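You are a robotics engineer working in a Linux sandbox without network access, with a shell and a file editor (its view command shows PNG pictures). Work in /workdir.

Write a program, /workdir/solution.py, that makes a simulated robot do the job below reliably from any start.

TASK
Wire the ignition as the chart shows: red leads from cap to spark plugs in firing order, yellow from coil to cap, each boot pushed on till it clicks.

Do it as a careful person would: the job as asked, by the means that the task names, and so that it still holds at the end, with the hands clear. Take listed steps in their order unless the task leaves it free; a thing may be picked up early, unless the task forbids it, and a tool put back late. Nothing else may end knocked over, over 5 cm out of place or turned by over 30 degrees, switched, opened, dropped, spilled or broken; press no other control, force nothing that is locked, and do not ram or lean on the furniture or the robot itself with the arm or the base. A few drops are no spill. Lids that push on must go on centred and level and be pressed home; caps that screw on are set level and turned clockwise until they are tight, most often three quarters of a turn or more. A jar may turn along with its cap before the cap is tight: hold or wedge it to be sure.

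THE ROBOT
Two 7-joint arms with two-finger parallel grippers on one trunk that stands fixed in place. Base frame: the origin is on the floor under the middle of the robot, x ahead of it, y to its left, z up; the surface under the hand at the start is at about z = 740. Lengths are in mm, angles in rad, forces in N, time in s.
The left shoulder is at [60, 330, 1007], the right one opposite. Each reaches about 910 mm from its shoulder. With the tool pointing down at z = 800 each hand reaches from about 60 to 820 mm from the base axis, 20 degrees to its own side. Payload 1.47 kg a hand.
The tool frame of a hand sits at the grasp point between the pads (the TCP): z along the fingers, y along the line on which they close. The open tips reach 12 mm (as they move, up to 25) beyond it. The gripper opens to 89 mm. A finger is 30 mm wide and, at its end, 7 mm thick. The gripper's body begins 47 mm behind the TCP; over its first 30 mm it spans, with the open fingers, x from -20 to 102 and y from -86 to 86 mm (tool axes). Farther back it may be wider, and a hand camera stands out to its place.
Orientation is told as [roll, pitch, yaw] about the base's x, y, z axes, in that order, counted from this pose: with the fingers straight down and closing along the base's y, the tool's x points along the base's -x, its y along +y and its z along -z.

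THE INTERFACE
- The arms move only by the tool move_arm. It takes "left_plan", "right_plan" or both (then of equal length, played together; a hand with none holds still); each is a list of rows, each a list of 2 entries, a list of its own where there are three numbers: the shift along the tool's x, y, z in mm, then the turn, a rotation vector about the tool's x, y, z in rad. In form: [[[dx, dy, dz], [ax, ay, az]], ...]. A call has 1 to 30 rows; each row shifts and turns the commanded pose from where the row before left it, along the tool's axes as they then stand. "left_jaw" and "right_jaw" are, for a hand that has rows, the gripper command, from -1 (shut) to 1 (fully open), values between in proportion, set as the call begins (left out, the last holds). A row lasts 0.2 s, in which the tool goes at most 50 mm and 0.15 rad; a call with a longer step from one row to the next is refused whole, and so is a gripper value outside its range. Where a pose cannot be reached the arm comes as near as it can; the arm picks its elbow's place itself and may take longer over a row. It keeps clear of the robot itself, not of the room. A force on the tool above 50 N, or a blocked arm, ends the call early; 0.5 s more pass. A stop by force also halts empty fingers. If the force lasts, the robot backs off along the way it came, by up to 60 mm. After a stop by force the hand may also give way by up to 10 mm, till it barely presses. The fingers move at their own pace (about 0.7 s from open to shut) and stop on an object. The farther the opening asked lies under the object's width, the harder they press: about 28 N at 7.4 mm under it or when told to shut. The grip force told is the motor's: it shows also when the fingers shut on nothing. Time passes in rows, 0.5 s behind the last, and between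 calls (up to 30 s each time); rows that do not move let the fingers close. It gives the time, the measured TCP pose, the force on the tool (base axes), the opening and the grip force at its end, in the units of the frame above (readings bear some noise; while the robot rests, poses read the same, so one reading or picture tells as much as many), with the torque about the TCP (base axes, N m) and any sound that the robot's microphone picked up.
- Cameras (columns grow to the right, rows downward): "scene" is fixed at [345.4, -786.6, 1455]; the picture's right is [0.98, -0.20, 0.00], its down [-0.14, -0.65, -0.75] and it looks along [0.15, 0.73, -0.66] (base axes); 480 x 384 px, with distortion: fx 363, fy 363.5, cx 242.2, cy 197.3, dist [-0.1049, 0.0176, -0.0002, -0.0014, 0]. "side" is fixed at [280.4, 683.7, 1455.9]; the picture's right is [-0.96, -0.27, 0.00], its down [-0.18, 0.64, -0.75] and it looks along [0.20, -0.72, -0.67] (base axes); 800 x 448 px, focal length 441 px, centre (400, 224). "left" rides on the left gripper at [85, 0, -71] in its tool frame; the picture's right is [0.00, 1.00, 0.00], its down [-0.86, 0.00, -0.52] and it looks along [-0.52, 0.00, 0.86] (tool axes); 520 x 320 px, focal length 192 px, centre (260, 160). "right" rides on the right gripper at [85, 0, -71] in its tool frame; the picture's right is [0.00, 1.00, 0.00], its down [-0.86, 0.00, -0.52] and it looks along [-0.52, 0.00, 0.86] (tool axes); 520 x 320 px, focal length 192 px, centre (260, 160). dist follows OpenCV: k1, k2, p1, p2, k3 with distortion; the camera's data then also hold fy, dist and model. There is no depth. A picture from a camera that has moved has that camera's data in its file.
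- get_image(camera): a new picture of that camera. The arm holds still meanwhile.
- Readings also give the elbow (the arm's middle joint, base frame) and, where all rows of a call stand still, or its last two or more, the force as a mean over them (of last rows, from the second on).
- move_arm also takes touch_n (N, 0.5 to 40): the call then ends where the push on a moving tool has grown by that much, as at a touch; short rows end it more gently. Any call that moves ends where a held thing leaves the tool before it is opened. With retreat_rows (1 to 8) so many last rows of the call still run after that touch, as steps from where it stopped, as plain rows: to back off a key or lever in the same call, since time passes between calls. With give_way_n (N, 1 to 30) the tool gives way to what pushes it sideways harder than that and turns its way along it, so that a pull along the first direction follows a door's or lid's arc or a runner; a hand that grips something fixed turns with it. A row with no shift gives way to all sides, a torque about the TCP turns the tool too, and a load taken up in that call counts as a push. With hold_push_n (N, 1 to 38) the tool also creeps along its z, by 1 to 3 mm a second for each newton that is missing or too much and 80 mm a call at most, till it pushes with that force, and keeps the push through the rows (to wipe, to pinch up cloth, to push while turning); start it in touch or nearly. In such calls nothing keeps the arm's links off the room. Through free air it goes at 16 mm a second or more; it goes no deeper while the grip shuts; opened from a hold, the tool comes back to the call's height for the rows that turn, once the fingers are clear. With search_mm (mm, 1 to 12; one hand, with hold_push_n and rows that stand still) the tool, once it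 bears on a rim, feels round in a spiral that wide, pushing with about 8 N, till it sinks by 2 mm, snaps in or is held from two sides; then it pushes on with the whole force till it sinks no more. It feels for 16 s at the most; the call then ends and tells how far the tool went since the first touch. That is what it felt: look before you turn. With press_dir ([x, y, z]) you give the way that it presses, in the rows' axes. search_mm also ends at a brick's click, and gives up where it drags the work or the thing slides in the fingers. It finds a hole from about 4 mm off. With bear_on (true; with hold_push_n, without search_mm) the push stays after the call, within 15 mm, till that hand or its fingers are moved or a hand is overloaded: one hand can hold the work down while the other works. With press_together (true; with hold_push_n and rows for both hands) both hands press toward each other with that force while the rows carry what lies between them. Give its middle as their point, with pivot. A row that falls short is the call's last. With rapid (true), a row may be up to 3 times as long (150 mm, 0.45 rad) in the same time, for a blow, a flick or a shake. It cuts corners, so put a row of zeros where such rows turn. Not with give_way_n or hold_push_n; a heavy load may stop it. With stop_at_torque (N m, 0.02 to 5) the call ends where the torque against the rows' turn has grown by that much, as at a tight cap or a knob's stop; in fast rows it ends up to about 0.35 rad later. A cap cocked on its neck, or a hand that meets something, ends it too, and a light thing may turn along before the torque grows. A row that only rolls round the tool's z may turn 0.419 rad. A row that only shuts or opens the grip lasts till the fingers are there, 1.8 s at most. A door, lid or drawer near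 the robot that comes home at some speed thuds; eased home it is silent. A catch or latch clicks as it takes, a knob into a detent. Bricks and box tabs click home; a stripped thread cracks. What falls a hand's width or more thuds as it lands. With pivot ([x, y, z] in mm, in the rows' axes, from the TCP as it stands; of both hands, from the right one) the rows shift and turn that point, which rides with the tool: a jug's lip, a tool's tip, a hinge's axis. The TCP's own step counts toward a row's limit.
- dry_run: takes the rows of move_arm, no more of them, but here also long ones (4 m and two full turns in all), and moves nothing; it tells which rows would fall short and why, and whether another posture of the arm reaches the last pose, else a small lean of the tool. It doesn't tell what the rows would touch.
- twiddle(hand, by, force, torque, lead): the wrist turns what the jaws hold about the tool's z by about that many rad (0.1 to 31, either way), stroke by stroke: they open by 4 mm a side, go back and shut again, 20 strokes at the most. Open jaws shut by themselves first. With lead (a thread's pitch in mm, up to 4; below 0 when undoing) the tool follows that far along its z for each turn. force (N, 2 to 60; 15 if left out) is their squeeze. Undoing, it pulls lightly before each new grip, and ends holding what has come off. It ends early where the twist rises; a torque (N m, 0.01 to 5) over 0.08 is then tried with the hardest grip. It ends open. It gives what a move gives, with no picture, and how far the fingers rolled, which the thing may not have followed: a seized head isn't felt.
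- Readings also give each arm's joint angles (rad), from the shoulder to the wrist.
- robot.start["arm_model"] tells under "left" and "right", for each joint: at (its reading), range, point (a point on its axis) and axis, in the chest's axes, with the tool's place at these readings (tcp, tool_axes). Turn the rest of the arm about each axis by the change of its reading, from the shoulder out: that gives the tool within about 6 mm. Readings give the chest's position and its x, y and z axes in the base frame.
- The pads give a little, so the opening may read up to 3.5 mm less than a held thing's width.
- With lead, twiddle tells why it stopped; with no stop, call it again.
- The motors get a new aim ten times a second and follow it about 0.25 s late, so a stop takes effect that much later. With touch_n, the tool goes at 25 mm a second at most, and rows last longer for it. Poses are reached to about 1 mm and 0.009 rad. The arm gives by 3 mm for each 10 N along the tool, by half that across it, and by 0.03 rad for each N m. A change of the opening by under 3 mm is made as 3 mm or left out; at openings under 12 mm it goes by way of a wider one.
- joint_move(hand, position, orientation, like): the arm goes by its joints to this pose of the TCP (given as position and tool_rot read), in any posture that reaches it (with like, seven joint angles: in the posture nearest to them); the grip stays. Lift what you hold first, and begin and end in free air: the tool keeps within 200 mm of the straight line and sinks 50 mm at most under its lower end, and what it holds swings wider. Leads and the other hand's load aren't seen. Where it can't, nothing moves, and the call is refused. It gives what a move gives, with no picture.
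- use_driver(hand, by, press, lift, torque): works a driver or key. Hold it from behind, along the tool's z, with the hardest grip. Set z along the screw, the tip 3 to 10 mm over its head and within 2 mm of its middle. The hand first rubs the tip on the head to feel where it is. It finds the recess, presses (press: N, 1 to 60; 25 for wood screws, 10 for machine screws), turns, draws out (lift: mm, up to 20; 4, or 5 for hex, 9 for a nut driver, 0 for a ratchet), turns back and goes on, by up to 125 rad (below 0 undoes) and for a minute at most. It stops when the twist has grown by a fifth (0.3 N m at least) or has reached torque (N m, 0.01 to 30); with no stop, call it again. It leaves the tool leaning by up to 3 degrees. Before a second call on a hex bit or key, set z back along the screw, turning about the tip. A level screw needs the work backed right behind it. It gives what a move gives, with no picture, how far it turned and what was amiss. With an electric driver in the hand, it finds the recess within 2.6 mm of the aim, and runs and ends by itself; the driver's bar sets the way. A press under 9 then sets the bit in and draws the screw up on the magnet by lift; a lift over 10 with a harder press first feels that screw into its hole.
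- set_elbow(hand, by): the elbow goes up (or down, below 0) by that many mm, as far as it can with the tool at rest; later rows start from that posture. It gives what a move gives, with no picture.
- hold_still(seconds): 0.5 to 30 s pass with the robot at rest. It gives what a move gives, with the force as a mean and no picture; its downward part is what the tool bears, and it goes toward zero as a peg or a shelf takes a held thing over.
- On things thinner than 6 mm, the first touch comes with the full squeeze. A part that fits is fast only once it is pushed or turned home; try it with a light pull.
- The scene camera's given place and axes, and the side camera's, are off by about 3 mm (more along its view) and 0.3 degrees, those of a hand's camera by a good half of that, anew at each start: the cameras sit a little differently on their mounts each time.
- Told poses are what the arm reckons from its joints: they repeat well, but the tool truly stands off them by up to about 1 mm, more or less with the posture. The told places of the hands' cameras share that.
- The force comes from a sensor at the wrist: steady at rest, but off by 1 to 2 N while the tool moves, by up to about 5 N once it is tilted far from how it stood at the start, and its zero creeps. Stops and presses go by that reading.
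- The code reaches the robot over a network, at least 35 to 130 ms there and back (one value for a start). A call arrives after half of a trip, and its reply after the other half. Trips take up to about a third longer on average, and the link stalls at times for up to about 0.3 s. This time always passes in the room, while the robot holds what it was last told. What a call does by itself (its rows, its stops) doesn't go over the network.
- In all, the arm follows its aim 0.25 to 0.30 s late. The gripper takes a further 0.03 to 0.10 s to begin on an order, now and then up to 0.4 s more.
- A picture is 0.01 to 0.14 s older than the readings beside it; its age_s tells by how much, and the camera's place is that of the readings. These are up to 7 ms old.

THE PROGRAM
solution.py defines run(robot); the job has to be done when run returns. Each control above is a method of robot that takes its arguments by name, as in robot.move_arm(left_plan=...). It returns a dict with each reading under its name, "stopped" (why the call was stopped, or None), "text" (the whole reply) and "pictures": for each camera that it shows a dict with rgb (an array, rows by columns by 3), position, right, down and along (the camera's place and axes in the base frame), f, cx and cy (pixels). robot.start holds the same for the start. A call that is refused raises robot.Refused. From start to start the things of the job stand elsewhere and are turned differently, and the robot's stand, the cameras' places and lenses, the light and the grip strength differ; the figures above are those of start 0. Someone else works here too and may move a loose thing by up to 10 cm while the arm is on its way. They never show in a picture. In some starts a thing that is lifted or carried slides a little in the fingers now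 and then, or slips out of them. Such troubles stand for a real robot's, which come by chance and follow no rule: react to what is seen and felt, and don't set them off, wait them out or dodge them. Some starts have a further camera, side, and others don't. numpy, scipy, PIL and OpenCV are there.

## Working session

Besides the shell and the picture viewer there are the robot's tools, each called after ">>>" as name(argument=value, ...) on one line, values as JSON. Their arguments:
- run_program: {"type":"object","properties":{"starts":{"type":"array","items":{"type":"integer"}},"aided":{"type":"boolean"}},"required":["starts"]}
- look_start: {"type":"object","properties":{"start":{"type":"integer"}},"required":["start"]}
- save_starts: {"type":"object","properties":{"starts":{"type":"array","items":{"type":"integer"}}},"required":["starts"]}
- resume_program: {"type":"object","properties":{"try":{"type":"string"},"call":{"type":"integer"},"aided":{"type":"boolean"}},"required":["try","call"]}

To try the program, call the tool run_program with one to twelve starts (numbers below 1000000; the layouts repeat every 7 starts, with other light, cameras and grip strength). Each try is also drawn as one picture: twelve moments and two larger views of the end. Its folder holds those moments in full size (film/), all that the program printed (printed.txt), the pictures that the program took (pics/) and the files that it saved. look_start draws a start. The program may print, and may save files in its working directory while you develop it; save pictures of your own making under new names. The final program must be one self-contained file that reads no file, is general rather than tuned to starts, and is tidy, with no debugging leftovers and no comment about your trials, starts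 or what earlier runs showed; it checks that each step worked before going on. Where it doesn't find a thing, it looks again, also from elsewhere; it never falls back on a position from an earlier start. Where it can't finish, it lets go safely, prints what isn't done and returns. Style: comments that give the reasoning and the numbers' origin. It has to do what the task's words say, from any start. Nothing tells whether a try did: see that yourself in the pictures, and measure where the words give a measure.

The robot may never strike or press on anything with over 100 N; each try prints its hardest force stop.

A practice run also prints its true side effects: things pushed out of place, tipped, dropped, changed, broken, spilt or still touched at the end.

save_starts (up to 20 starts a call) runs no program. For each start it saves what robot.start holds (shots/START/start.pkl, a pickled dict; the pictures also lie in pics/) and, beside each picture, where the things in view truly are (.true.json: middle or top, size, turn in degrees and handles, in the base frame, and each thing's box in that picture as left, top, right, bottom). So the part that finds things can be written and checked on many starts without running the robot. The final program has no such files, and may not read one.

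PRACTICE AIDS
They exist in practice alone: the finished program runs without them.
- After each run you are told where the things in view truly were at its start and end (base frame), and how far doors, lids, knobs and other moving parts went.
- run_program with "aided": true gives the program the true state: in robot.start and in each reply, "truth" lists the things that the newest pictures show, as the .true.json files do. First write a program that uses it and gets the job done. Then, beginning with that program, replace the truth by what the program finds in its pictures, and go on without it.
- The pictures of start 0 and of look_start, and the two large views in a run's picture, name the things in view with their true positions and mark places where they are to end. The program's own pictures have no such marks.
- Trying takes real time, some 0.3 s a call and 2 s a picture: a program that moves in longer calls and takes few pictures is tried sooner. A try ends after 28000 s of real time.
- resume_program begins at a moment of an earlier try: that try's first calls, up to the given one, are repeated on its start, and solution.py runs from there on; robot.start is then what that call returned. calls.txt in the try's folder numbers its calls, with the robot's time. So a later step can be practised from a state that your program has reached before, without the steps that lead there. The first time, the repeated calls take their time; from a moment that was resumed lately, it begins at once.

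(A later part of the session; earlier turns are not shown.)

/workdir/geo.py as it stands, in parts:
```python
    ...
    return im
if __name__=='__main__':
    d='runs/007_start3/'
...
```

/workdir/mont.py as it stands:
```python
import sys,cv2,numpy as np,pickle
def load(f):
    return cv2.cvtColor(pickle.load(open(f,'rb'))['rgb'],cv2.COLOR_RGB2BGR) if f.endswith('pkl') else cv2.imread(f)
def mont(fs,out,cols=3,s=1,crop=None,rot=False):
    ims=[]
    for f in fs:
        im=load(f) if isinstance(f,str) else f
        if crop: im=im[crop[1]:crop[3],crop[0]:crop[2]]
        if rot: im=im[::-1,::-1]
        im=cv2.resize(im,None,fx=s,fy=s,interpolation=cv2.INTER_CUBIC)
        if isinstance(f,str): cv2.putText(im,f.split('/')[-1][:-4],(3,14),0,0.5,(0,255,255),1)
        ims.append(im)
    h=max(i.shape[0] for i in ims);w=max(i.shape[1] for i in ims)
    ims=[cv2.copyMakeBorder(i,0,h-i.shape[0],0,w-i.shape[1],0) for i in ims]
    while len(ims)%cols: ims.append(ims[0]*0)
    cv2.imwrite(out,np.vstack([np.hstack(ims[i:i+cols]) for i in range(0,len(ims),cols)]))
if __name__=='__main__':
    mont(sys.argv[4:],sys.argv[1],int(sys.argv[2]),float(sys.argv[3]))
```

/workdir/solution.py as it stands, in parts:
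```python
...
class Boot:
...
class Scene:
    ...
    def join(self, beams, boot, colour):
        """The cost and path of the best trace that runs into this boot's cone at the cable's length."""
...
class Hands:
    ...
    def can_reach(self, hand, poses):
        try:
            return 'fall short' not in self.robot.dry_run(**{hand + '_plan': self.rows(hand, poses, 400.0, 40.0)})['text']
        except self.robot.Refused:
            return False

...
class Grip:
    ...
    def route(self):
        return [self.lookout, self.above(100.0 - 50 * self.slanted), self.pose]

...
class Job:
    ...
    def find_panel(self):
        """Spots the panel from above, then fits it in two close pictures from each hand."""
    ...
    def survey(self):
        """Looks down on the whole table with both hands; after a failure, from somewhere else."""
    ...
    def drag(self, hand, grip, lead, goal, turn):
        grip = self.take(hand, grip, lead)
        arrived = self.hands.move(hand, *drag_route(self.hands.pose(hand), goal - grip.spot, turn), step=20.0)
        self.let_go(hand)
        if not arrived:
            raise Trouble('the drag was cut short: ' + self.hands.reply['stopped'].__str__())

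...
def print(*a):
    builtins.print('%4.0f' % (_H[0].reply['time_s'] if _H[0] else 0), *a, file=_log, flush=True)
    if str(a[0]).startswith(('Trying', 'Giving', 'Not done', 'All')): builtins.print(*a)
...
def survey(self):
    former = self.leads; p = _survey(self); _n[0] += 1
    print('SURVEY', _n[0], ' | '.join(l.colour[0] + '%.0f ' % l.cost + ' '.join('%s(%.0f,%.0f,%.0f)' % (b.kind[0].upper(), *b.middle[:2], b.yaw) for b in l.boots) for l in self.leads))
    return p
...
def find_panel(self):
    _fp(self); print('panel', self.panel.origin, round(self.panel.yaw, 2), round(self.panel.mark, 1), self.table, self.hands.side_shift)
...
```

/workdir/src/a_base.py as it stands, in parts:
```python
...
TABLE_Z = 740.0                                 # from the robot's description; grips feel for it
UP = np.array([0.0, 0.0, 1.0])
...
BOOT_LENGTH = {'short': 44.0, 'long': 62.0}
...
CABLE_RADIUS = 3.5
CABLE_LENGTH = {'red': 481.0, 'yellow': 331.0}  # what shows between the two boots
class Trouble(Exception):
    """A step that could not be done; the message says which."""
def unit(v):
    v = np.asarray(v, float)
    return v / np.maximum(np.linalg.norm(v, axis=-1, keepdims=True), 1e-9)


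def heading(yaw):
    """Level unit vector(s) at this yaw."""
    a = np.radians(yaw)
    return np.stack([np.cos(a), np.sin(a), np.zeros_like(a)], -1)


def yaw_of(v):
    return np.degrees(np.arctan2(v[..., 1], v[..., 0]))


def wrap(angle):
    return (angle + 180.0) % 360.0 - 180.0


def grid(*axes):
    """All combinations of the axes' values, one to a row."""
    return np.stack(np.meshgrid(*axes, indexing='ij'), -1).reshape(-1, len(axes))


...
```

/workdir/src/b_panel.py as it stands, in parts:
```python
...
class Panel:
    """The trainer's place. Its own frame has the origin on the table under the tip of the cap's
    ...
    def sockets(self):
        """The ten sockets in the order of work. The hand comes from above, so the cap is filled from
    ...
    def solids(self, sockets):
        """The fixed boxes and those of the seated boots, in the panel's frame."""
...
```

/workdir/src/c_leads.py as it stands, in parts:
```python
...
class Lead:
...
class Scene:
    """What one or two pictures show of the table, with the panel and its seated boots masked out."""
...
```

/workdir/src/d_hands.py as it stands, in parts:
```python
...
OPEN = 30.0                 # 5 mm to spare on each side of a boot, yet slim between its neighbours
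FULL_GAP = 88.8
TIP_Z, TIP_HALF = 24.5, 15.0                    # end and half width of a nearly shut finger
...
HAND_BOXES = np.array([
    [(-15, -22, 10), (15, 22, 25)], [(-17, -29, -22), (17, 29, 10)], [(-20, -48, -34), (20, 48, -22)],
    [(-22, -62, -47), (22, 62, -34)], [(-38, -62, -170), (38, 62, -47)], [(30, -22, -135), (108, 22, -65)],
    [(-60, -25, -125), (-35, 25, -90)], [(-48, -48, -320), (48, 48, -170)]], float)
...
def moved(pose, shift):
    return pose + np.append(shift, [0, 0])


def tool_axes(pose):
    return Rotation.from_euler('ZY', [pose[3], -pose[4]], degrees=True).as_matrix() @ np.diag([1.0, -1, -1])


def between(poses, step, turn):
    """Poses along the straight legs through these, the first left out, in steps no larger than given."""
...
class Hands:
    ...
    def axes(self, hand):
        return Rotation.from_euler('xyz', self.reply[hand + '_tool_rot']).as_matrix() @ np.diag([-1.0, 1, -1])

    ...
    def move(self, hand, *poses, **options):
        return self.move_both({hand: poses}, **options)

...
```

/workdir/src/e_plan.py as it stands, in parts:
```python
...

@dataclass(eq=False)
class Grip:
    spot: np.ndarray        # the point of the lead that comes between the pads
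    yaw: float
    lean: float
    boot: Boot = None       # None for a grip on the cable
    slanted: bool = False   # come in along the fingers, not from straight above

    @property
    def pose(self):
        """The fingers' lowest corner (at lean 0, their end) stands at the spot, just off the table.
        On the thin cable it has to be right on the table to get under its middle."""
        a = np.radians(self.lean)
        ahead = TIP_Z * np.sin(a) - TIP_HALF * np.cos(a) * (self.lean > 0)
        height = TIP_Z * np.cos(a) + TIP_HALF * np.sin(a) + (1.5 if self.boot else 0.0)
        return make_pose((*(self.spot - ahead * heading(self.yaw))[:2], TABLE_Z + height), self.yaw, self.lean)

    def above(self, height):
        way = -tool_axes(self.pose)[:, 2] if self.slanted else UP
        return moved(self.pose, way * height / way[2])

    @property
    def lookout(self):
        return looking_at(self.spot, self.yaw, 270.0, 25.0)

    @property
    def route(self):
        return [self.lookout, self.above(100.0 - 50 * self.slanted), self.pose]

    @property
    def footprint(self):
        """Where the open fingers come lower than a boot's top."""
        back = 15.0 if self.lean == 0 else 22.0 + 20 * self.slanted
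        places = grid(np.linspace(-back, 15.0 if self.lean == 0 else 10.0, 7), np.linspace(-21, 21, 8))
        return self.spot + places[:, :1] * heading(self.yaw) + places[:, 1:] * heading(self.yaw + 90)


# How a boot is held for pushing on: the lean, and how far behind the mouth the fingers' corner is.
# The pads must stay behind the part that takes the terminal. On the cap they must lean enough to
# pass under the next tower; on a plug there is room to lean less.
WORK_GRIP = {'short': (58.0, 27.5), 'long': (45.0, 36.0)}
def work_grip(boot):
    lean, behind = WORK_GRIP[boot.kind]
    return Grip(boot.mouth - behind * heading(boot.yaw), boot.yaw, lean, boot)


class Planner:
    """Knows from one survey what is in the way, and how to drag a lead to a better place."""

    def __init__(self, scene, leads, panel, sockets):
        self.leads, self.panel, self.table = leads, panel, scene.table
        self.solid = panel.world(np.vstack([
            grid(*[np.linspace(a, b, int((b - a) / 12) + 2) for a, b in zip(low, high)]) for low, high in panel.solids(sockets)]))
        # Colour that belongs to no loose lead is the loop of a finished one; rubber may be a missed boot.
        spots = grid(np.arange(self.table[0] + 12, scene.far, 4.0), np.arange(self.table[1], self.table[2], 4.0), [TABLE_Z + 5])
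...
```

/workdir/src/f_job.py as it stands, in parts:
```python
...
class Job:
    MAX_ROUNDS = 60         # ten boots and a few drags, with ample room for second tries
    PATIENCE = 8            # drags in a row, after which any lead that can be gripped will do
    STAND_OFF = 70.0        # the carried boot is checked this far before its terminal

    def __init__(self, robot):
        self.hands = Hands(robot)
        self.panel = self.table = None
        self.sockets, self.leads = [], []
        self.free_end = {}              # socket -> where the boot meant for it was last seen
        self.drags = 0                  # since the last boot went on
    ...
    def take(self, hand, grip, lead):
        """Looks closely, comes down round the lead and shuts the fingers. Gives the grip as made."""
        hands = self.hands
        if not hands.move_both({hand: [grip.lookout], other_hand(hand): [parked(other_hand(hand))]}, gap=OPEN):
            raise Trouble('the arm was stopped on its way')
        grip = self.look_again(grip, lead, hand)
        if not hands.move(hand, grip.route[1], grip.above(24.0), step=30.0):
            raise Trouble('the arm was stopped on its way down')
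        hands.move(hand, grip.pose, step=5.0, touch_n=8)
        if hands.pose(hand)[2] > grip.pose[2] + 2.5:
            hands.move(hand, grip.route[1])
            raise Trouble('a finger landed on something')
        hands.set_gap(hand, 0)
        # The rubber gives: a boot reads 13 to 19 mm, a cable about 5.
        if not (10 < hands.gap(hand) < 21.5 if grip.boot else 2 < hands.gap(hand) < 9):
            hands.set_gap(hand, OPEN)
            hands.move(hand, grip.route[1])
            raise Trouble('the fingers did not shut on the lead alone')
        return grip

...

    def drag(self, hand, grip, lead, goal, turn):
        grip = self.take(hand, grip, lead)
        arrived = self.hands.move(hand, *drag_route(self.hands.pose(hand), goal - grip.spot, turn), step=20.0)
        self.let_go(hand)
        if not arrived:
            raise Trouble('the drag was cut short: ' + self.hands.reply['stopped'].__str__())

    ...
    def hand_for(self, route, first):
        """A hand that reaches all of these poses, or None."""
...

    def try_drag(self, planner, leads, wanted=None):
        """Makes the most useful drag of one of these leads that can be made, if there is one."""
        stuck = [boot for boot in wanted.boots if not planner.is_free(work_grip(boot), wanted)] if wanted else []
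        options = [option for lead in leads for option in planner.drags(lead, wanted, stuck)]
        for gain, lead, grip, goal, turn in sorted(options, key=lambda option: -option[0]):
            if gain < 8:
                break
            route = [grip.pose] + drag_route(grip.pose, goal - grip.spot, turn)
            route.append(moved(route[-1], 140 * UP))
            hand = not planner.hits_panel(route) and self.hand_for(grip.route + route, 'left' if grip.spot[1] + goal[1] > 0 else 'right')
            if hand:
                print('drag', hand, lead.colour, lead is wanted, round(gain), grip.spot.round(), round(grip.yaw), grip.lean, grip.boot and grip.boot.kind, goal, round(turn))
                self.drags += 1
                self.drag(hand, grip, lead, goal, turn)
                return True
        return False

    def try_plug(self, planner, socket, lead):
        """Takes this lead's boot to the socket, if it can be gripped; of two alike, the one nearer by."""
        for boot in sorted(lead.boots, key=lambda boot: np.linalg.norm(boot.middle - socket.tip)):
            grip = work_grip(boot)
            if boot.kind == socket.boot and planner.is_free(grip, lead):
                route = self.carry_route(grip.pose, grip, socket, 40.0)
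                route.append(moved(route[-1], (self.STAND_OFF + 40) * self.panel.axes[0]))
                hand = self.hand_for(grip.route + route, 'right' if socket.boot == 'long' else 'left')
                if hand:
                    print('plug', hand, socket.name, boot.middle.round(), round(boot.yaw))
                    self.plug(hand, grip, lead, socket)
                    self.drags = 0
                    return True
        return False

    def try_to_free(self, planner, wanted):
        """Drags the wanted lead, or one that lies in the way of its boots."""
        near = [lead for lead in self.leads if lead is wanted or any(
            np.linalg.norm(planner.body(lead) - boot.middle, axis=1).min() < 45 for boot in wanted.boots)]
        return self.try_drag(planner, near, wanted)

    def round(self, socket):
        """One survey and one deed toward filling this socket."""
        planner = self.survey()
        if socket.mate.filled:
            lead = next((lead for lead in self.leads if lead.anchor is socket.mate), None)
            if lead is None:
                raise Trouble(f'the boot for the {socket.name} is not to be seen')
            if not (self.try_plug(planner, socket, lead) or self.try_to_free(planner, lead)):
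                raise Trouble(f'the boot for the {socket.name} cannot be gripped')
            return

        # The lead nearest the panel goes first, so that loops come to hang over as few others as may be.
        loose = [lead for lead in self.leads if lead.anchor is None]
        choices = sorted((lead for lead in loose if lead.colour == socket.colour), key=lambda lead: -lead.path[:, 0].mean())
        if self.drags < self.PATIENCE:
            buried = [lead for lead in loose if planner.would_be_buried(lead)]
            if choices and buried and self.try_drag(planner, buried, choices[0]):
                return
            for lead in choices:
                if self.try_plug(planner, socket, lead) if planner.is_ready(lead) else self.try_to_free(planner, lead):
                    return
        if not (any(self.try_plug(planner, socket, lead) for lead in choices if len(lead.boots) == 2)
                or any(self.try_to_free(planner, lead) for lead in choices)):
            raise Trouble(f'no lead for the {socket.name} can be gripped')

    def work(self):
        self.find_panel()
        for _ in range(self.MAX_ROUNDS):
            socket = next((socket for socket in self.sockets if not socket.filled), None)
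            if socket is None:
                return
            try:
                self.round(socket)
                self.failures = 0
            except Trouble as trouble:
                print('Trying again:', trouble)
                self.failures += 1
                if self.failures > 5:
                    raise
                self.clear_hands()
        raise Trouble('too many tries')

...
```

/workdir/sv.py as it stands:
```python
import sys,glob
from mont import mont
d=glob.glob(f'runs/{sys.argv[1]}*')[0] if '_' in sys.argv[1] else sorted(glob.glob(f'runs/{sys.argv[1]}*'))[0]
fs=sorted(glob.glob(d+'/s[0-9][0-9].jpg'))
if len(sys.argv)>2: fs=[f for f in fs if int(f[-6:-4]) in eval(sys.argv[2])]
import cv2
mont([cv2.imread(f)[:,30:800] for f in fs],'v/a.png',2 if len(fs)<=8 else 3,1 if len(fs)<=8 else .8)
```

```bash
cd /workdir && cat > exp8.py <<'E'

def run(robot):
    job = Job(robot); job.find_panel(); pl = job.survey(); H = job.hands
    for hand, pts in (('left', [(345,490),(395,340),(500,330),(530,190),(470,105),(332,105),(450,-100)]), ('right', [(332,-425),(470,-425),(560,-380),(450,-100),(470,105),(530,190)])):
        for p in pts:
            out = []
            for lean in (0, 58 if p[1] > 0 else 45):
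                ok = []
                for yaw in range(-150, 181, 30):
                    b = Boot('short', np.array([*p, 749.5]), yaw, .5, {})
                    g = Grip(b.middle, yaw, lean, b)
                    ok.append('#' if H.can_reach(hand, g.route) else '+' if H.can_reach(hand, g.route[1:]) else '.')
                out.append(''.join(ok[:5]) + '|' + ok[5] + '|' + ''.join(ok[6:]))
            print(hand, p, *out)
    # push experiment: rear red lead by its short boot
    lead = max((l for l in job.leads if l.colour == 'red'), key=lambda l: max(b.middle[1] for b in l.boots) + 3 * l.path[:, 0].mean())
    b = next(b for b in lead.boots if b.kind == 'short')
    g = Grip(b.middle, b.yaw, 0, b)
    job.drag('left', g, lead, np.array([470, 265, 740.]), 75 - b.yaw)
    job.survey()
    lead = min((l for l in job.leads if l.colour == 'red'), key=lambda l: min(np.linalg.norm(b.middle[:2] - [470, 265]) for b in l.boots))
    b = next(b for b in lead.boots if b.kind == 'short')
    g = Grip(b.middle, b.yaw, 0, b)
    job.drag('left', g, lead, np.array([470, 165, 740.]), 90 - b.yaw)
    job.survey()
    lead = next(l for l in job.leads if l.colour == 'yellow')
    b = max(lead.boots, key=lambda b: b.middle[1])
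    g = Grip(b.middle, b.yaw, 0, b)
    job.drag('left', g, lead, np.array([345, 490, 740.]), 120 - b.yaw)
    job.survey()
E
cat src/[a-z]_*.py exp8.py > solution.py
```

```text
(no output)
```

>>> run_program(starts=[0])

```text
start 0: the program ran to its end; ended at 98 s after 422 calls; force stops 0; side effects: none; picture: runs/010_start0/film.png
truly, at the start (base frame, mm): red plug lead middle [321.0, 55.0, 745.0]; short boot middle [326.0, 315.0, 750.0], turned 179.0 degrees; long boot middle [315.0, -214.0, 749.0], turned -1.0 degrees; red plug lead middle [376.0, -128.0, 745.0]; short boot middle [380.0, 132.0, 750.0], turned 179.0 degrees; long boot middle [372.0, -397.0, 749.0], turned -1.0 degrees; red plug lead middle [530.0, 45.0, 745.0]; short boot middle [528.0, 305.0, 750.0], turned 179.0 degrees; long boot middle [529.0, -225.0, 749.0], turned 0.0 degrees; red plug lead middle [489.0, -101.0, 745.0]; short boot middle [549.0, 151.0, 750.0], turned -29.0 degrees; long boot middle [432.0, -364.0, 749.0], turned 168.0 degrees; yellow coil lead middle [579.0, 119.0, 745.0]; short boot middle [613.0, 301.0, 750.0], turned -9.0 degrees; short boot middle [546.0, -63.0, 750.0], turned 167.0 degrees
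truly, at the end (base frame, mm): red plug lead middle [321.0, 55.0, 745.0]; short boot middle [326.0, 315.0, 750.0], turned 179.0 degrees; long boot middle [315.0, -214.0, 749.0], turned -1.0 degrees; red plug lead middle [376.0, -128.0, 745.0]; short boot middle [380.0, 132.0, 750.0], turned 179.0 degrees; long boot middle [372.0, -397.0, 749.0], turned -1.0 degrees; red plug lead middle [535.0, -81.0, 745.0]; short boot middle [469.0, 169.0, 750.0], turned -163.0 degrees; long boot middle [541.0, -344.0, 749.0], turned -14.0 degrees; red plug lead middle [478.0, -88.0, 747.0]; short boot middle [501.0, 169.0, 750.0], turned -38.0 degrees; long boot middle [409.0, -347.0, 750.0], turned -172.0 degrees; yellow coil lead middle [439.0, 331.0, 745.0]; short boot middle [344.0, 490.0, 750.0], turned -148.0 degrees; short boot middle [527.0, 168.0, 750.0], turned 28.0 degrees
```

```bash
cd /workdir && cat runs/010_start0/log.txt; python3 sv.py 010
```

```text
  22 panel [559.   25.1 740. ] 0.23 22.1 (np.float64(290.0), np.float64(-644.0), np.float64(534.0)) {'left': np.float64(-2.416233090530664), 'right': np.float64(-0.8428720083246349)}
  26 SURVEY 1 r2 L(433,-368,-102) S(548,151,74) | r2 S(526,304,86) L(530,-227,-92) | y2 S(545,-65,-98) S(611,301,77) | r3 S(379,132,90) L(373,-401,-91) | r4 L(316,-217,-92) S(325,314,86)
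  26 left (345, 490) #####|#|###### #####|#|.#####
  26 left (395, 340) #####|#|###### #####|.|######
  26 left (500, 330) #####|#|###### #####|#|######
  26 left (530, 190) #####|#|###### #####|#|####..
  26 left (470, 105) #####|#|###### #####|#|####..
  26 left (332, 105) #####|#|##+### ####+|#|##+###
  26 left (450, -100) #####|+|++++.. #####|#|+.....
  26 right (332, -425) #####|#|###### ####.|.|######
  26 right (470, -425) #####|#|###### #####|#|######
  26 right (560, -380) #####|#|###### #####|#|######
  26 right (450, -100) ###+#|#|###### ###+#|#|######
  26 right (470, 105) +++++|+|#####+ ....+|+|#####.
  26 right (530, 190) .++++|+|+###++ .....|+|+###..
  60 SURVEY 2 y-6 S(611,301,76) S(552,-66,-98) | r-6 S(542,152,74) L(431,-367,-102) | r-5 L(316,-217,-93) S(325,315,89) | r-4 S(379,132,89) L(373,-401,-91) | r2 S(468,274,97) L(530,-250,-97)
  78 SURVEY 3 r-5 L(316,-217,-92) S(324,315,89) | r-5 L(373,-401,-92) S(379,132,88) | r1 S(564,149,76) L(448,-372,-98) | r1 S(467,168,103) L(542,-347,-104) | y2 S(607,292,77) S(575,-78,-89)
  98 SURVEY 4 r-6 S(467,168,105) L(542,-347,-104) | r-4 L(316,-217,-92) S(325,315,89) | r-3 S(379,132,87) L(373,-401,-92) | y2 S(526,167,-62) S(341,489,118) | r4 L(410,-351,-110) S(501,170,88)
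```

View /workdir/v/a.png

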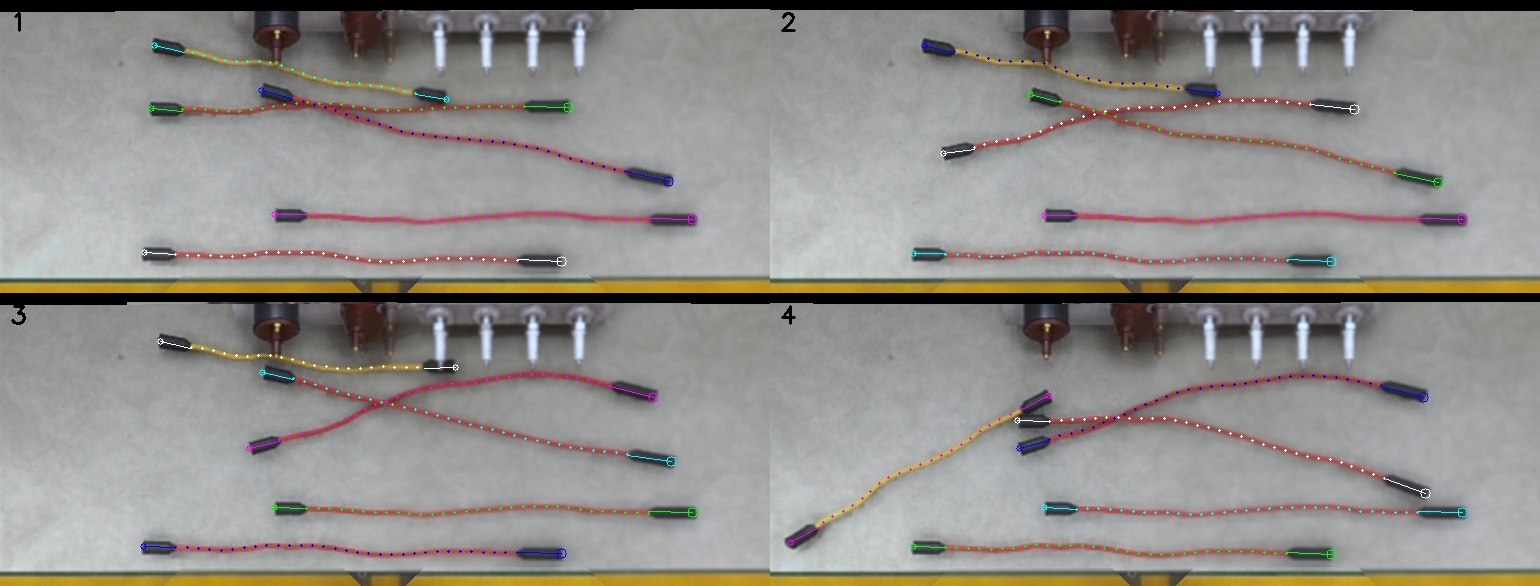

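```bash
cd /workdir && mkdir -p old && cp src/e_plan.py old/e_plan_greedy.py && cp src/f_job.py old/f_job_greedy.py && python3 - <<'E'
s=open('src/e_plan.py').read()
head=s[:s.index('class Planner:')]
head=head.replace('''    @property
    def lookout(self):''','''    @property
    def opening(self):
        return OPEN if self.boot else OPEN_FOR_CABLE

    @property
    def lookout(self):''').replace('''        places = grid(np.linspace(-back, 15.0 if self.lean == 0 else 10.0, 7), np.linspace(-21, 21, 8))
''','''        half = self.opening / 2 + 6
        places = grid(np.linspace(-back, 15.0 if self.lean == 0 else 10.0, 7), np.linspace(-half, half, 8))
''')
new='''@dataclass(eq=False)
class Berth:
    """Where a boot is to lie until its turn: its middle, and the way its cable leaves it."""
    place: np.ndarray
    way: float

    def miss(self, point):
        """How far a point is off, along the cable and across it."""
        return abs((point - self.place) @ heading(self.way)), abs((point - self.place) @ heading(self.way + 90))


class Planner:
    """Knows from one survey what is in the way, where the leads should wait, and how to get them there.

    Finished red leads hang in loops between the cap and the last plug. So the loose ones wait side by
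    side in lanes that run through under those loops, with a boot showing on either side. From there a
    short boot goes straight to the cap and hardly stirs the rest. The yellow lead waits aslant to the left.
    """

    # In the panel's frame. The last lane leaves room for the hand's 62 mm half width before the terminals.
    LAST_LANE, SHORT_Y, LONG_Y = -90.0, 95.0, -435.0
    YELLOW_INNER, YELLOW_OUTER = (-20.0, 165.0, 0.0), (-212.0, 465.0, 0.0)
    # For the free boot of a lead that has its other one on the cap: in its reach, behind the lanes in use.
    FREE_END = {'red': ((-85.0, -375.0, 0.0), 105.0), 'yellow': ((-70.0, 265.0, 0.0), -105.0)}
    BEYOND_COIL = 265.0     # from here on a boot can be gripped however far back it lies

    def __init__(self, scene, leads, panel, sockets):
        self.panel, self.table = panel, scene.table
        self.leads = sorted(leads, key=lambda lead: (lead.colour, np.mean(panel.local(lead.path[[0, -1]])[:, 0])))
        self.solid = panel.world(np.vstack([
            grid(*[np.linspace(a, b, int((b - a) / 12) + 2) for a, b in zip(low, high)]) for low, high in panel.solids(sockets)]))
        # Colour that belongs to no loose lead is the loop of a finished one; rubber may be a missed boot.
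        spots = grid(np.arange(self.table[0] + 12, scene.far, 4.0), np.arange(self.table[1], self.table[2], 4.0), [TABLE_Z + 5])
        shown = scene.sample(spots)
        loops = spots[(np.maximum(shown['red'], shown['yellow']) > 0.45) | (shown['dark'] > 0.9)]
        for lead in leads:
            loops = loops[cKDTree(self.body(lead)[:, :2]).query(loops[:, :2])[0] > 10]
        far_off = np.full((1, 3), 1e4)
        self.others = {lead: cKDTree(np.vstack([self.body(other) for other in leads if other is not lead]
                                               + [loops, far_off])[:, :2]) for lead in leads}
        self.berths = dict(self.assign_berths())

    @staticmethod
    def body(lead):
        """Points that outline a lead on the table."""
        marks = grid(np.linspace(-0.42, 0.45, 9), [-6.0, 0.0, 6.0])
        return np.vstack([lead.path] + [boot.middle + marks[:, :1] * BOOT_LENGTH[boot.kind] * heading(boot.yaw)
                                        + marks[:, 1:] * heading(boot.yaw + 90) for boot in lead.boots])

    def assign_berths(self):
        """The red leads keep their order from front to back, so that none is dragged across another."""
        panel = self.panel
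        first = panel.local(np.array([self.table[0] + 42, panel.origin[1], TABLE_Z]))[0]
        lanes = iter(np.linspace(first, self.LAST_LANE, 4))
        for lead in self.leads:
            if lead.anchor is not None:
                place, way = self.FREE_END[lead.colour]
                yield lead.boots[0], Berth(panel.world(place), panel.yaw + way)
                continue
            if lead.colour == 'red':
                x = next(lanes)
                left, right = panel.world([(x, self.SHORT_Y, 0), (x, self.LONG_Y, 0)])
            else:
                left, right = panel.world([self.YELLOW_OUTER, self.YELLOW_INNER])
            for boot in lead.boots:
                is_left = boot.kind == 'short' if lead.colour == 'red' else boot.middle[1] > lead.path[:, 1].mean()
                here, there = (left, right) if is_left else (right, left)
                yield boot, Berth(here, float(yaw_of(there - here)))

    def hits_panel(self, poses):
        for pose in between([poses[0]] + list(poses), 20.0, 10.0):
            local = (self.solid[np.linalg.norm(self.solid - pose[:3], axis=1) < 330] - pose[:3]) @ tool_axes(pose)
            if np.any(np.all((local[:, None] > HAND_BOXES[:, 0] - 5) & (local[:, None] < HAND_BOXES[:, 1] + 5), -1)):
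                return True
        return False

    def is_free(self, grip, lead):
        room = self.others[lead].query(grip.footprint[:, :2])[0].min()
        return room > CABLE_RADIUS + 2 and grip.spot[0] > self.table[0] + 5 and not self.hits_panel(grip.route)

    def lies_well(self, lead, boot):
        """Whether a boot is near its berth, off the table's edge, and could be taken for pushing on."""
        along, across = self.berths[boot].miss(boot.middle)
        return along < 40 and across < 50 and boot.middle[0] > self.table[0] + 28 and self.is_free(work_grip(boot), lead)

    def is_tidy(self):
        return all(self.lies_well(lead, boot) for lead in self.leads if lead.anchor is None for boot in lead.boots)

    def is_behind_lanes(self, boot):
        return self.panel.local(boot.middle)[0] > self.LAST_LANE + 15

    def chores(self):
        """The boots that are off their berths, each with its lead, the most pressing first."""
        found = []
        for rank, lead in enumerate(self.leads):
            for boot in lead.boots:
                berth, well = self.berths[boot], self.lies_well(lead, boot)
                along, across = berth.miss(boot.middle)
                if along > 25 or across > 8 or (not well and abs(wrap(boot.yaw + 180 - berth.way)) > 15):
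                    taken = self.others[lead].query(berth.place[:2])[0] < 24
                    # Pulling is surer than pushing, so the long boot leads. But that would draw a short
                    # boot that lies far back under the terminals, where the hand cannot follow.
                    turn = 1 if boot.kind == 'long' else 0 if self.is_behind_lanes(boot) else 2
                    if lead.colour == 'yellow':
                        turn = -berth.place[1]
                    found.append(((well or taken, well, rank, turn), lead, boot))
        return [chore[1:] for chore in sorted(found, key=lambda chore: chore[0])]

    def drag_grips(self, lead, boot):
        """Grips to move this boot by, nearest first: each with its distance from the boot along the
        lead, and the way in which the lead runs on from there."""
        def on_boot(held):
            for turn in (0, 180):
                yield Grip(held.middle + 4 * heading(held.yaw), wrap(held.yaw + turn), 0.0, held)
            yield work_grip(held)
            yield Grip(held.middle, wrap(held.yaw + 180), 55.0, held, True)

        path = lead.path if boot is lead.boots[0] else lead.path[::-1]
        for grip in on_boot(boot):
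            yield grip, (boot.middle - grip.spot) @ heading(boot.yaw), boot.yaw + 180
        # A lone boot's trace is only sure near that boot.
        for i in range(4, len(path) - 4 if len(lead.boots) == 2 else 20, 2):
            way = float(yaw_of(path[i + 2] - path[i - 2]))
            for turn in (0, 180):
                yield Grip(path[i], wrap(way + turn), 0.0), BOOT_LENGTH[boot.kind] / 2 + i * Scene.STEP, way
        for other in lead.boots:
            for grip in on_boot(other) if other is not boot else ():
                yield grip, CABLE_LENGTH[lead.colour] + BOOT_LENGTH[boot.kind] / 2 + np.linalg.norm(grip.spot - other.rear), other.yaw

    def drags(self, lead, boot, aside=(0.0, 0.0, 0.0)):
        """Ways to bring a boot toward its berth, or that far aside of it: (grip, the drag's poses).

        The cable is stiff and the boots roll, so a lead moves much like a rod. Whichever part of it
        can be gripped is taken to its own place in the lane, and the boot follows."""
        berth = self.berths[boot]
        for grip, distance, way in self.drag_grips(lead, boot):
            goal = berth.place + aside + distance * heading(berth.way)
            if distance > 220 and (lead.colour, boot.kind) == ('red', 'short') and self.is_behind_lanes(boot):
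                # From so far off the boot does not follow sideways: it is pushed out past the coil instead.
                goal = goal + (self.BEYOND_COIL - self.SHORT_Y) * self.panel.axes[1]
            shift, turn = (goal - grip.spot) * [1, 1, 0], float(np.clip(wrap(berth.way - way), -100, 100))
            if (np.linalg.norm(shift) > 7 or abs(turn) > 8) and self.is_free(grip, lead):
                # Straight there, or else round the panel's corner.
                for corner in (shift / 3, shift * ([1, 0, 0] if shift[0] < 0 else [0, 1, 0])):
                    route = drag_route(grip.pose, corner, shift, turn)
                    if not self.hits_panel([grip.pose] + route + [moved(route[-1], 140 * UP)]):
                        yield grip, route
                        break


def drag_route(pose, corner, shift, turn):
    """From a grip low out of its place, over the other boots (19 mm high) and down again."""
    end = pose + [*shift, turn, 0]
    return [moved(pose, 6 * UP), pose + [*(corner + 28 * UP), turn / 3, 0], moved(end, 28 * UP), moved(end, 2 * UP)]
'''
open('src/e_plan.py','w').write(head+new)

s=open('src/d_hands.py').read()
s=s.replace("FULL_GAP = 88.8","OPEN_FOR_CABLE = 18.0\nFULL_GAP = 88.8")
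open('src/d_hands.py','w').write(s)

s=open('src/f_job.py').read()
a=s.index('    def try_drag(');b=s.index('    def try_plug(')
s=s[:a]+'''    def try_drag(self, planner, chores, aside=(0.0, 0.0, 0.0)):
        """Makes the first drag that can be made for one of these boots, if there is one."""
        for lead, boot in chores:
            for grip, route in planner.drags(lead, boot, aside):
                hand = self.hand_for(grip.route + route, 'left' if grip.spot[1] + route[-1][1] > 0 else 'right')
                if hand:
                    print('drag', hand, lead.colour, boot.kind, boot.middle[:2].round(), 'by', grip.boot and grip.boot.kind, grip.spot[:2].round(), round(grip.yaw), grip.lean, route[-1].round())
                    self.drags += 1
                    self.drag(hand, grip, lead, route)
                    return True
        return False

'''+s[b:]
a=s.index('    def try_to_free(');b=s.index('    def work(')
s=s[:a]+'''    def round(self, socket):
        """One survey and one deed toward filling this socket."""
        planner = self.survey()
        anchor = socket.mate if socket.mate.filled else None
        # The lead nearest the panel goes first: its loop then hangs behind those that still wait.
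        choices = [lead for lead in planner.leads[::-1] if lead.anchor is anchor and lead.colour == socket.colour]
        if not choices:
            raise Trouble(f'the lead for the {socket.name} is not to be seen')
        chores = planner.chores()
        loose = [chore for chore in chores if chore[0].anchor is None]
        if anchor is None and not planner.is_tidy() and self.drags < self.PATIENCE and self.try_drag(planner, loose):
            return
        if any(self.try_plug(planner, socket, lead) for lead in choices if anchor or len(lead.boots) == 2):
            return
        if self.try_drag(planner, [chore for chore in chores if chore[0] is choices[0]] + loose):
            return
        # All lies where it should and yet cannot be gripped: a loop is in the way, or hides the other end.
        aside = 35.0 * heading(self.panel.yaw + 90 + 135 * self.drags)
        if not (self.failures and self.try_drag(planner, [(choices[0], boot) for boot in choices[0].boots], aside)):
            raise Trouble(f'the lead for the {socket.name} cannot be gripped')

'''+s[b:]
s=s.replace('''    def drag(self, hand, grip, lead, goal, turn):
        grip = self.take(hand, grip, lead)
        arrived = self.hands.move(hand, *drag_route(self.hands.pose(hand), goal - grip.spot, turn), step=20.0)
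''','''    def drag(self, hand, grip, lead, route):
        self.take(hand, grip, lead)
        arrived = self.hands.move(hand, moved(self.hands.pose(hand), 6 * UP), *route[1:], step=20.0)
''')
s=s.replace("if not hands.move(hand, grip.route[1], grip.above(24.0), step=30.0):","if not hands.move(hand, grip.route[1], grip.above(24.0), step=30.0, gap=grip.opening):")
s=s.replace("PATIENCE = 8 ","PATIENCE = 20")
open('src/f_job.py','w').write(s)
E
cat > bed.py <<'E'
import dev
from dev import *
import sys,builtins
from scipy.linalg import solveh_banded
DS=8.;EI=float(os.environ.get('EI',1.2e4))
class W:
    """rod with Coulomb friction (IRLS); boots roll sideways"""
    def __init__(s,col,a,b,rng):
        s.col=col;s.kinds=['short','long' if col=='red' else 'short']
        s.n0,s.n1=5,(8 if col=='red' else 5);N=int(round(CABLE_LENGTH[col]/DS))+s.n0+s.n1+1
        d=unit(np.array(b,float)-a);t=(np.arange(N)-N/2)*DS
        s.p=(np.array(a)+b)/2+t[:,None]*d+(3*np.sin(t/45+rng.uniform(0,6)))[:,None]*[d[1],-d[0]];s.seat=[None,None]
        D=np.diff(np.eye(N),2,axis=0);k=np.full(N-2,EI);k[:s.n0]*=50;k[-s.n1:]*=50;s.K=np.kron(D.T@(k[:,None]*D),np.eye(2))
    def boot(s,i):
        q=s.p if i==0 else s.p[::-1];n=(s.n0,s.n1)[i];y=float(yaw_of(q[0]-q[n]));k=s.kinds[i]
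        return Boot(k,np.r_[q[n],749]+heading(y)*BOOT_LENGTH[k]/2,y,.5,{})
    def step(s,idx,tg):
        N=len(s.p);old=s.p.copy();p=s.p.copy()
        fixed=[j for e,js in((0,[0,4]),(1,[N-1,N-5])) if s.seat[e] for j in js]
        isb=np.zeros(N,bool);isb[:s.n0]=True;isb[-s.n1:]=True
        for it in range(3):
            u=unit(np.diff(p,axis=0));t=np.vstack([u,u[-1:]]);n=t[:,::-1]*[-1,1]
            d=np.maximum(np.linalg.norm(p-old,axis=1),0.15) if it else np.full(N,1.5)
            wt=np.where(isb,3,1)/d;wn=np.where(isb,.5,1)/d;ref=old.copy()
            for ii,r in((idx,tg),(fixed,old[fixed])): wt[ii]=wn[ii]=1e6;ref[ii]=r
            B=wt[:,None,None]*t[:,:,None]*t[:,None]+wn[:,None,None]*n[:,:,None]*n[:,None]
            H=s.K.copy().reshape(N,2,N,2);I=np.arange(N);H[I,:,I,:]+=B;g=np.einsum('nij,nj->ni',B,ref)
            U=1e5*u[:,:,None]*u[:,None];a,b=I[:-1],I[1:]
            H[a,:,a,:]+=U;H[b,:,b,:]+=U;H[a,:,b,:]-=U;H[b,:,a,:]-=U;g[1:]+=1e5*DS*u;g[:-1]-=1e5*DS*u
            H=H.reshape(2*N,2*N);p=solveh_banded(np.array([np.r_[np.diag(H,-k),np.zeros(k)] for k in range(6)]),g.ravel(),lower=True).reshape(N,2)
        p[:,0]=np.where(abs(p[:,1]+50)<262,np.minimum(p[:,0],640),p[:,0]);s.p=p
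    def drag(s,spot,legs,release=True):
        N=len(s.p);i=int(np.clip(np.argmin(np.linalg.norm(s.p-spot[:2],axis=1)),1,N-2));idx=[i-1,i+1];p0=s.p[idx]-spot[:2];cur=np.r_[spot[:2],0]
        for leg in legs:
            for q in np.linspace(cur,leg,int(max(np.linalg.norm(leg[:2]-cur[:2])/4,abs(leg[2]-cur[2])/3))+2)[1:]:
                a=np.radians(q[2]);s.step(idx,q[:2]+p0@np.array([[np.cos(a),np.sin(a)],[-np.sin(a),np.cos(a)]]))
            cur=leg
        for _ in range(4*release): s.step([],np.zeros((0,2)))
REAL=[[(526,305,530,-227),(548,152,433,-368),(324,315,314,-218),(379,132,373,-401),(611,302,545,-65)],[(526,354,562,-177),(380,127,399,-408),(320,304,324,-228),(630,281,488,-230),(502,201,541,-171)],[(363,165,361,-370),(337,333,317,-201),(384,290,439,-241),(449,138,556,-375),(574,263,471,-96)],[(318,272,322,-260),(464,250,463,-283),(385,170,369,-362),(572,163,554,-370),(517,111,539,-262)],[(574,300,456,-215),(404,106,427,-426),(343,382,338,-147),(404,272,558,-234),(465,230,581,-120)],[(320,187,329,-346),(415,176,436,-355),(372,163,365,-369),(448,125,598,-381),(496,296,596,-61)],[(397,168,400,-361),(375,304,322,-225),(554,118,521,-410),(425,294,421,-238),(570,329,624,-39)]]
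def world(seed):
    r=np.random.default_rng(seed);U=r.uniform
    if seed<7: E=REAL[seed]
    else:
        E=[]
        for (x0,x1),(y0,y1),an,h in(((318,350),(-80,120),4,265),((360,415),(-160,-90),4,265),((410,545),(-90,90),16,265),((480,565),(-145,30),17,265),((520,600),(-80,145),18,187)):
            while 1:
                c=np.array([U(x0,x1),U(y0,y1)]);d=heading(90+U(-an,an))[:2]*h;e=(*(c+d),*(c-d))
                if min(e[0],e[2])>312 and max(e[0],e[2])<630 and all(abs(e[i]-o[i])>20 or abs(e[i+1]-o[i+1])>60 for o in E for i in(0,2)):break
            E.append(e)
    return [W('red' if i<4 else 'yellow',e[:2],e[2:],r) for i,e in enumerate(E)]
class FS:
    table=(290,-640,536);far=768
    def __init__(s,loops): s.t=cKDTree(np.vstack(loops+[np.full((1,2),1e4)]))
    def sample(s,P):
        r=(s.t.query(P[...,:2],distance_upper_bound=6)[0]<5)*1.;return {'red':r,'yellow':r*0,'dark':r*0}
class FH:
    def can_reach(s,h,r): return True
def pic(ws,txt):
    im=np.full((170,520,3),200,'u1');px=lambda p:(int((570-p[1])/2.4),int((690-p[0])/2.4))
    cv2.line(im,px((290,600)),px((290,-700)),(0,0,0))
    for lo,hi in Panel.SOLIDS: cv2.rectangle(im,px(lo[:2]+[560,25]),px(hi[:2]+[560,25]),(120,120,120),-1)
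    for w in ws:
        cv2.polylines(im,[np.array([px(p) for p in w.p])],False,(0,0,220) if w.col=='red' else (0,180,220),2)
        for i in(0,1): b=w.boot(i);cv2.line(im,px(b.rear),px(b.mouth),(40,40,40),6)
    cv2.putText(im,txt,(5,12),0,.4,(0,0,0));return im
TROUBLE=int(os.environ.get('TR',0))
def play(seed,verbose=False):
    ws=world(seed);J=Job(type('R',(),{'start':{}}));J.hands=FH();P=J.panel=Panel(560,25,0,740,22);J.sockets=P.sockets();J.table=FS.table
    log=[];ims=[];dev.print=lambda *a:log.append(' '.join(map(str,a)));rng=np.random.default_rng(seed+99)
    def survey():
        J.leads=[];loops=[]
        for w in ws:
            if all(w.seat): loops.append(w.p);continue
            path=np.c_[w.p,np.full(len(w.p),745)][w.n0:-w.n1];fr=[i for i in(0,1) if not w.seat[i]]
            l=Lead(w.col,[w.boot(i) for i in fr],path[::-1] if fr==[1] else path,1.,w.seat[0] or w.seat[1]);l.w=w;l.fr=fr;J.leads.append(l)
        if verbose: ims.append(pic(ws,log[-1][:80] if log else ''))
        if any(not 292<w.boot(i).middle[0] or abs(w.boot(i).middle[1]+50)>605 for w in ws for i in(0,1)): raise RuntimeError('OFF EDGE')
        return Planner(FS(loops),J.leads,P,J.sockets)
    def trouble(l):
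        if TROUBLE and l.anchor is None and rng.random()<.05:
            d=heading(rng.uniform(0,360))[:2]*rng.uniform(50,100)
            if 315<(l.w.p+d)[:,0].min() and (l.w.p+d)[:,0].max()<630 and (l.w.p+d)[:,1].max()<520: l.w.p=l.w.p+d;raise Trouble('moved')
    def drag(h,g,l,route):
        trouble(l);l.w.drag(g.spot,[np.r_[g.spot[:2]+(r-g.pose)[:2],r[3]-g.yaw] for r in route[1:3]])
    def plug(h,g,l,s):
        trouble(l);t=float(wrap(-g.yaw));goal=np.r_[s.tip[:2]-[70+27,0],t];f=1
        if TROUBLE and rng.random()<.06:
            f=rng.uniform(.2,1);l.w.drag(g.spot,[np.r_[g.spot[:2],0]*(1-f)+goal*f]);raise Trouble('slipped')
        l.w.drag(g.spot,[goal,np.r_[s.tip[:2]-[7,0],t]],False);s.filled=True;l.w.seat[l.fr[l.boots.index(g.boot)]]=s
    J.survey,J.drag,J.plug,J.find_panel,J.clear_hands=survey,drag,plug,lambda:0,lambda:0;res='ok'
    try: J.work()
    except (Trouble,RuntimeError) as t: res=str(t)
    if verbose: mont(ims[verbose-1:][:24],'v/a.png',3);builtins.print('\n'.join(log[verbose-1:][:30]))
    return seed,res,sum(x.startswith('drag') for x in log)
if __name__=='__main__':
    if sys.argv[1]=='v': builtins.print(play(int(sys.argv[2]),int((sys.argv+[1])[3])))
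    else:
        from multiprocessing import Pool
        R=Pool(2).map(play,range(int(sys.argv[1]),int(sys.argv[2])),1)
        builtins.print('drags',[r[2] for r in R],np.mean([r[2] for r in R]));builtins.print([r for r in R if r[1]!='ok'])
E
export OMP_NUM_THREADS=1 OPENBLAS_NUM_THREADS=1; cat > t6.py <<'E'
import bed
from bed import *
for ei in (3e3,1.2e4,4e4,1.2e5):
    bed.EI=ei;r=np.random.default_rng(0);f=lambda w:' '.join('(%.0f,%.0f,%.0f)'%(*w.boot(i).middle[:2],w.boot(i).yaw) for i in(0,1))+' max %.0f'%w.p[:,0].max()
    w=W('red',(526,304),(530,-227),r);b=w.boot(0);w.drag(b.middle,[np.r_[470,265,75-b.yaw]]);a=f(w);b=w.boot(0);w.drag(b.middle,[np.r_[470,165,90-b.yaw]])
    y=W('yellow',(607,292),(575,-78),r);b=y.boot(0);y.drag(b.middle,[np.r_[345,490,120-b.yaw]])
    v=W('red',(362,166),(361,-370),r);b=v.boot(0);v.drag(b.middle,[np.r_[478,11,-90],np.r_[568,11,-90]],False)
    builtins.print(ei,a,'|',f(w),'|',f(y),'|',f(v),v.p[:,0].min().round())
builtins.print('real (468,274,97) (530,-250,-97) | (467,168,103) (542,-347,-104) max 575 | (341,489,118) (526,167,-62) | L(365,-384,-74) 345')
E
python3 t6.py
```

```text
3000.0 (446,267,97) (557,-254,-75) max 566 | (464,165,95) (563,-357,-74) max 572 | (345,490,121) (535,170,-59) max 544 | (568,11,-4) (233,-349,-112) max 586 220.0
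12000.0 (439,267,96) (516,-260,-80) max 522 | (467,165,92) (498,-367,-85) max 501 | (345,490,120) (531,168,-60) max 540 | (568,11,-4) (39,-37,-171) max 586 6.0
40000.0 (458,267,84) (405,-263,-95) max 460 | (474,165,87) (444,-367,-94) max 475 | (345,490,120) (532,168,-60) max 541 | (568,11,-4) (36,39,177) max 586 3.0
120000.0 (466,266,78) (355,-255,-102) max 470 | (472,165,89) (458,-368,-92) max 473 | (345,490,120) (532,169,-60) max 541 | (568,11,-4) (36,45,176) max 586 3.0
real (468,274,97) (530,-250,-97) | (467,168,103) (542,-347,-104) max 575 | (341,489,118) (526,167,-62) | L(365,-384,-74) 345
```

```bash
cd /workdir && export OMP_NUM_THREADS=1 OPENBLAS_NUM_THREADS=1; sed -i 's/wt=np.where(isb,3,1)\/d;wn=np.where(isb,.5,1)\/d/wt=np.where(isb,BT,1)*MT\/d;wn=np.where(isb,BN,1)\/d/; s/^DS=8.;/DS=8.;BT=3;BN=.5;MT=1;/' bed.py && sed -i 's/^for ei in .*/for ei,bed.BN,bed.MT in ((300,.5,1),(300,3,1),(1000,3,1),(1000,3,.5),(600,3,.5),(2000,4,.7),(300,2,.3)):/; s/builtins.print(ei,/builtins.print(ei,bed.BN,bed.MT,/' t6.py && python3 t6.py
```

```text
300 0.5 1 (442,265,114) (524,-245,-91) max 544 | (433,151,145) (490,-263,-121) max 614 | (345,490,122) (542,175,-59) max 551 | (568,11,-4) (375,-395,-79) max 586 351.0
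300 3 1 (462,273,100) (529,-245,-88) max 544 | (452,173,130) (520,-277,-100) max 614 | (345,490,121) (533,169,-62) max 542 | (568,11,-4) (363,-395,-86) max 586 351.0
1000 3 1 (462,270,95) (531,-254,-95) max 539 | (468,166,97) (549,-358,-92) max 551 | (345,490,121) (532,168,-61) max 541 | (568,11,-4) (360,-395,-81) max 586 346.0
1000 3 0.5 (464,269,94) (532,-257,-93) max 535 | (469,165,94) (549,-361,-84) max 553 | (345,490,121) (533,169,-61) max 542 | (568,11,-4) (353,-385,-81) max 586 338.0
600 3 0.5 (465,270,95) (530,-255,-94) max 537 | (468,166,97) (533,-358,-97) max 544 | (345,490,121) (535,170,-61) max 544 | (568,11,-4) (359,-392,-81) max 586 345.0
2000 4 0.7 (465,269,92) (536,-259,-85) max 539 | (469,165,92) (556,-359,-76) max 565 | (345,490,120) (530,167,-61) max 538 | (568,11,-4) (345,-382,-83) max 586 334.0
300 2 0.3 (463,270,97) (529,-253,-90) max 535 | (467,166,99) (522,-353,-101) max 549 | (345,490,121) (542,174,-60) max 551 | (568,11,-4) (362,-392,-84) max 586 349.0
real (468,274,97) (530,-250,-97) | (467,168,103) (542,-347,-104) max 575 | (341,489,118) (526,167,-62) | L(365,-384,-74) 345
```

```bash
cd /workdir && export OMP_NUM_THREADS=1 OPENBLAS_NUM_THREADS=1; sed -i "s/^DS=8.;BT=3;BN=.5;MT=1;/DS=8.;BT=3;BN=3;MT=.7;/; s/'EI',1.2e4/'EI',600/" bed.py && time python3 bed.py 0 40
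```

```text
drags [11, 31, 10, 24, 53, 8, 20, 14, 21, 24, 14, 8, 24, 14, 12, 10, 12, 7, 9, 11, 7, 9, 9, 9, 8, 30, 18, 8, 16, 10, 14, 16, 11, 10, 22, 9, 9, 35, 21, 8] 15.4
[(3, "the lead for the cap's middle tower cannot be gripped", 24), (4, 'too many tries', 53), (10, "the lead for the cap's middle tower cannot be gripped", 14), (11, "the lead for the cap's middle tower cannot be gripped", 8), (14, "the lead for the cap's middle tower cannot be gripped", 12), (15, "the lead for the cap's middle tower cannot be gripped", 10), (20, "the lead for the cap's middle tower cannot be gripped", 7), (21, "the lead for the cap's middle tower cannot be gripped", 9), (22, "the lead for the cap's middle tower cannot be gripped", 9), (24, "the lead for the cap's middle tower cannot be gripped", 8), (27, "the lead for the cap's middle tower cannot be gripped", 8), (28, "the lead for the cap's middle tower cannot be gripped", 16), (35, "the lead for the cap's middle tower cannot be gripped", 9), (36, "the lead for the cap's middle tower cannot be gripped", 9), (39, "the lead for the cap's middle tower cannot be gripped", 8)]
real	2m28.047s
user	4m41.304s
sys	0m0.578s
```

```bash
cd /workdir && export OMP_NUM_THREADS=1 OPENBLAS_NUM_THREADS=1; python3 bed.py v 3 | cut -c1-120
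```

```text
drag right red long [ 322. -249.] by long [ 322. -253.] -93 0.0 [ 332. -414.  768.  -90.    0.]
drag right red long [ 371. -351.] by long [ 371. -355.] -90 0.0 [ 378. -414.  768.  -90.    0.]
drag right red long [ 461. -271.] by long [ 461. -275.] -92 0.0 [ 424. -414.  768.  -90.    0.]
drag right red long [ 554. -358.] by long [ 554. -362.] -89 0.0 [ 470. -414.  768.  -90.    0.]
drag right red short [574. 111.] by None [ 485. -301.] -103 0.0 [ 470. -132.  766.  -90.    0.]
drag right red long [ 468. -243.] by long [ 468. -247.] -90 0.0 [ 470. -414.  768.  -90.    0.]
drag right red short [572. 111.] by None [ 481. -252.] -99 0.0 [470. -84. 766. -90.   0.]
drag right red long [ 470. -243.] by long [ 470. -247.] -90 0.0 [ 470. -414.  768.  -90.    0.]
drag right red short [563. 113.] by None [ 480. -251.] -98 0.0 [470. -84. 766. -90.   0.]
drag right red long [ 470. -243.] by long [ 470. -247.] -90 0.0 [ 470. -414.  768.  -90.    0.]
drag right red short [554. 115.] by None [ 479. -251.] -97 0.0 [470. -84. 766. -90.   0.]
drag right red long [ 470. -243.] by long [ 470. -247.] -90 0.0 [ 470. -414.  768.  -90.    0.]
drag right red short [547. 116.] by None [ 478. -251.] -96 0.0 [470. -84. 766. -90.   0.]
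drag right red long [ 470. -243.] by long [ 470. -247.] -90 0.0 [ 470. -414.  768.  -90.    0.]
drag right red short [540. 117.] by None [ 479. -235.] -96 0.0 [470. -68. 766. -90.   0.]
drag right red long [ 470. -243.] by long [ 470. -247.] -90 0.0 [ 470. -414.  768.  -90.    0.]
drag right red short [533. 118.] by None [ 484. -188.] -97 0.0 [470. -20. 766. -90.   0.]
drag right red long [ 471. -243.] by long [ 471. -247.] -90 0.0 [ 470. -414.  768.  -90.    0.]
drag right red short [525. 119.] by None [ 480. -203.] -96 0.0 [470. -36. 766. -90.   0.]
drag right red long [ 471. -243.] by long [ 471. -247.] -90 0.0 [ 470. -414.  768.  -90.    0.]
plug left cap tower for plug 4 [463. 121. 749.] 87
plug right plug 4 [ 422. -430.  749.] -84
drag right red short [519. 120.] by None [498. -28.] -97 0.0 [424. -30. 766. -90.   0.]
drag left red short [483. 110.] by short [481. 106.] 62 58.0 [418. 103. 769.  90.  58.]
drag left red short [320. 123.] by short [320. 127.] 92 0.0 [332. 124. 768.  90.   0.]
drag right red long [ 472. -410.] by long [ 472. -414.] -89 0.0 [ 424. -414.  768.  -90.    0.]
plug left cap tower for plug 2 [423. 121. 749.] 92
plug right plug 2 [ 425. -383.  749.] -83
Trying again: the lead for the cap's middle tower cannot be gripped
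Trying again: the lead for the cap's middle tower cannot be gripped
(3, "the lead for the cap's middle tower cannot be gripped", 24)
```

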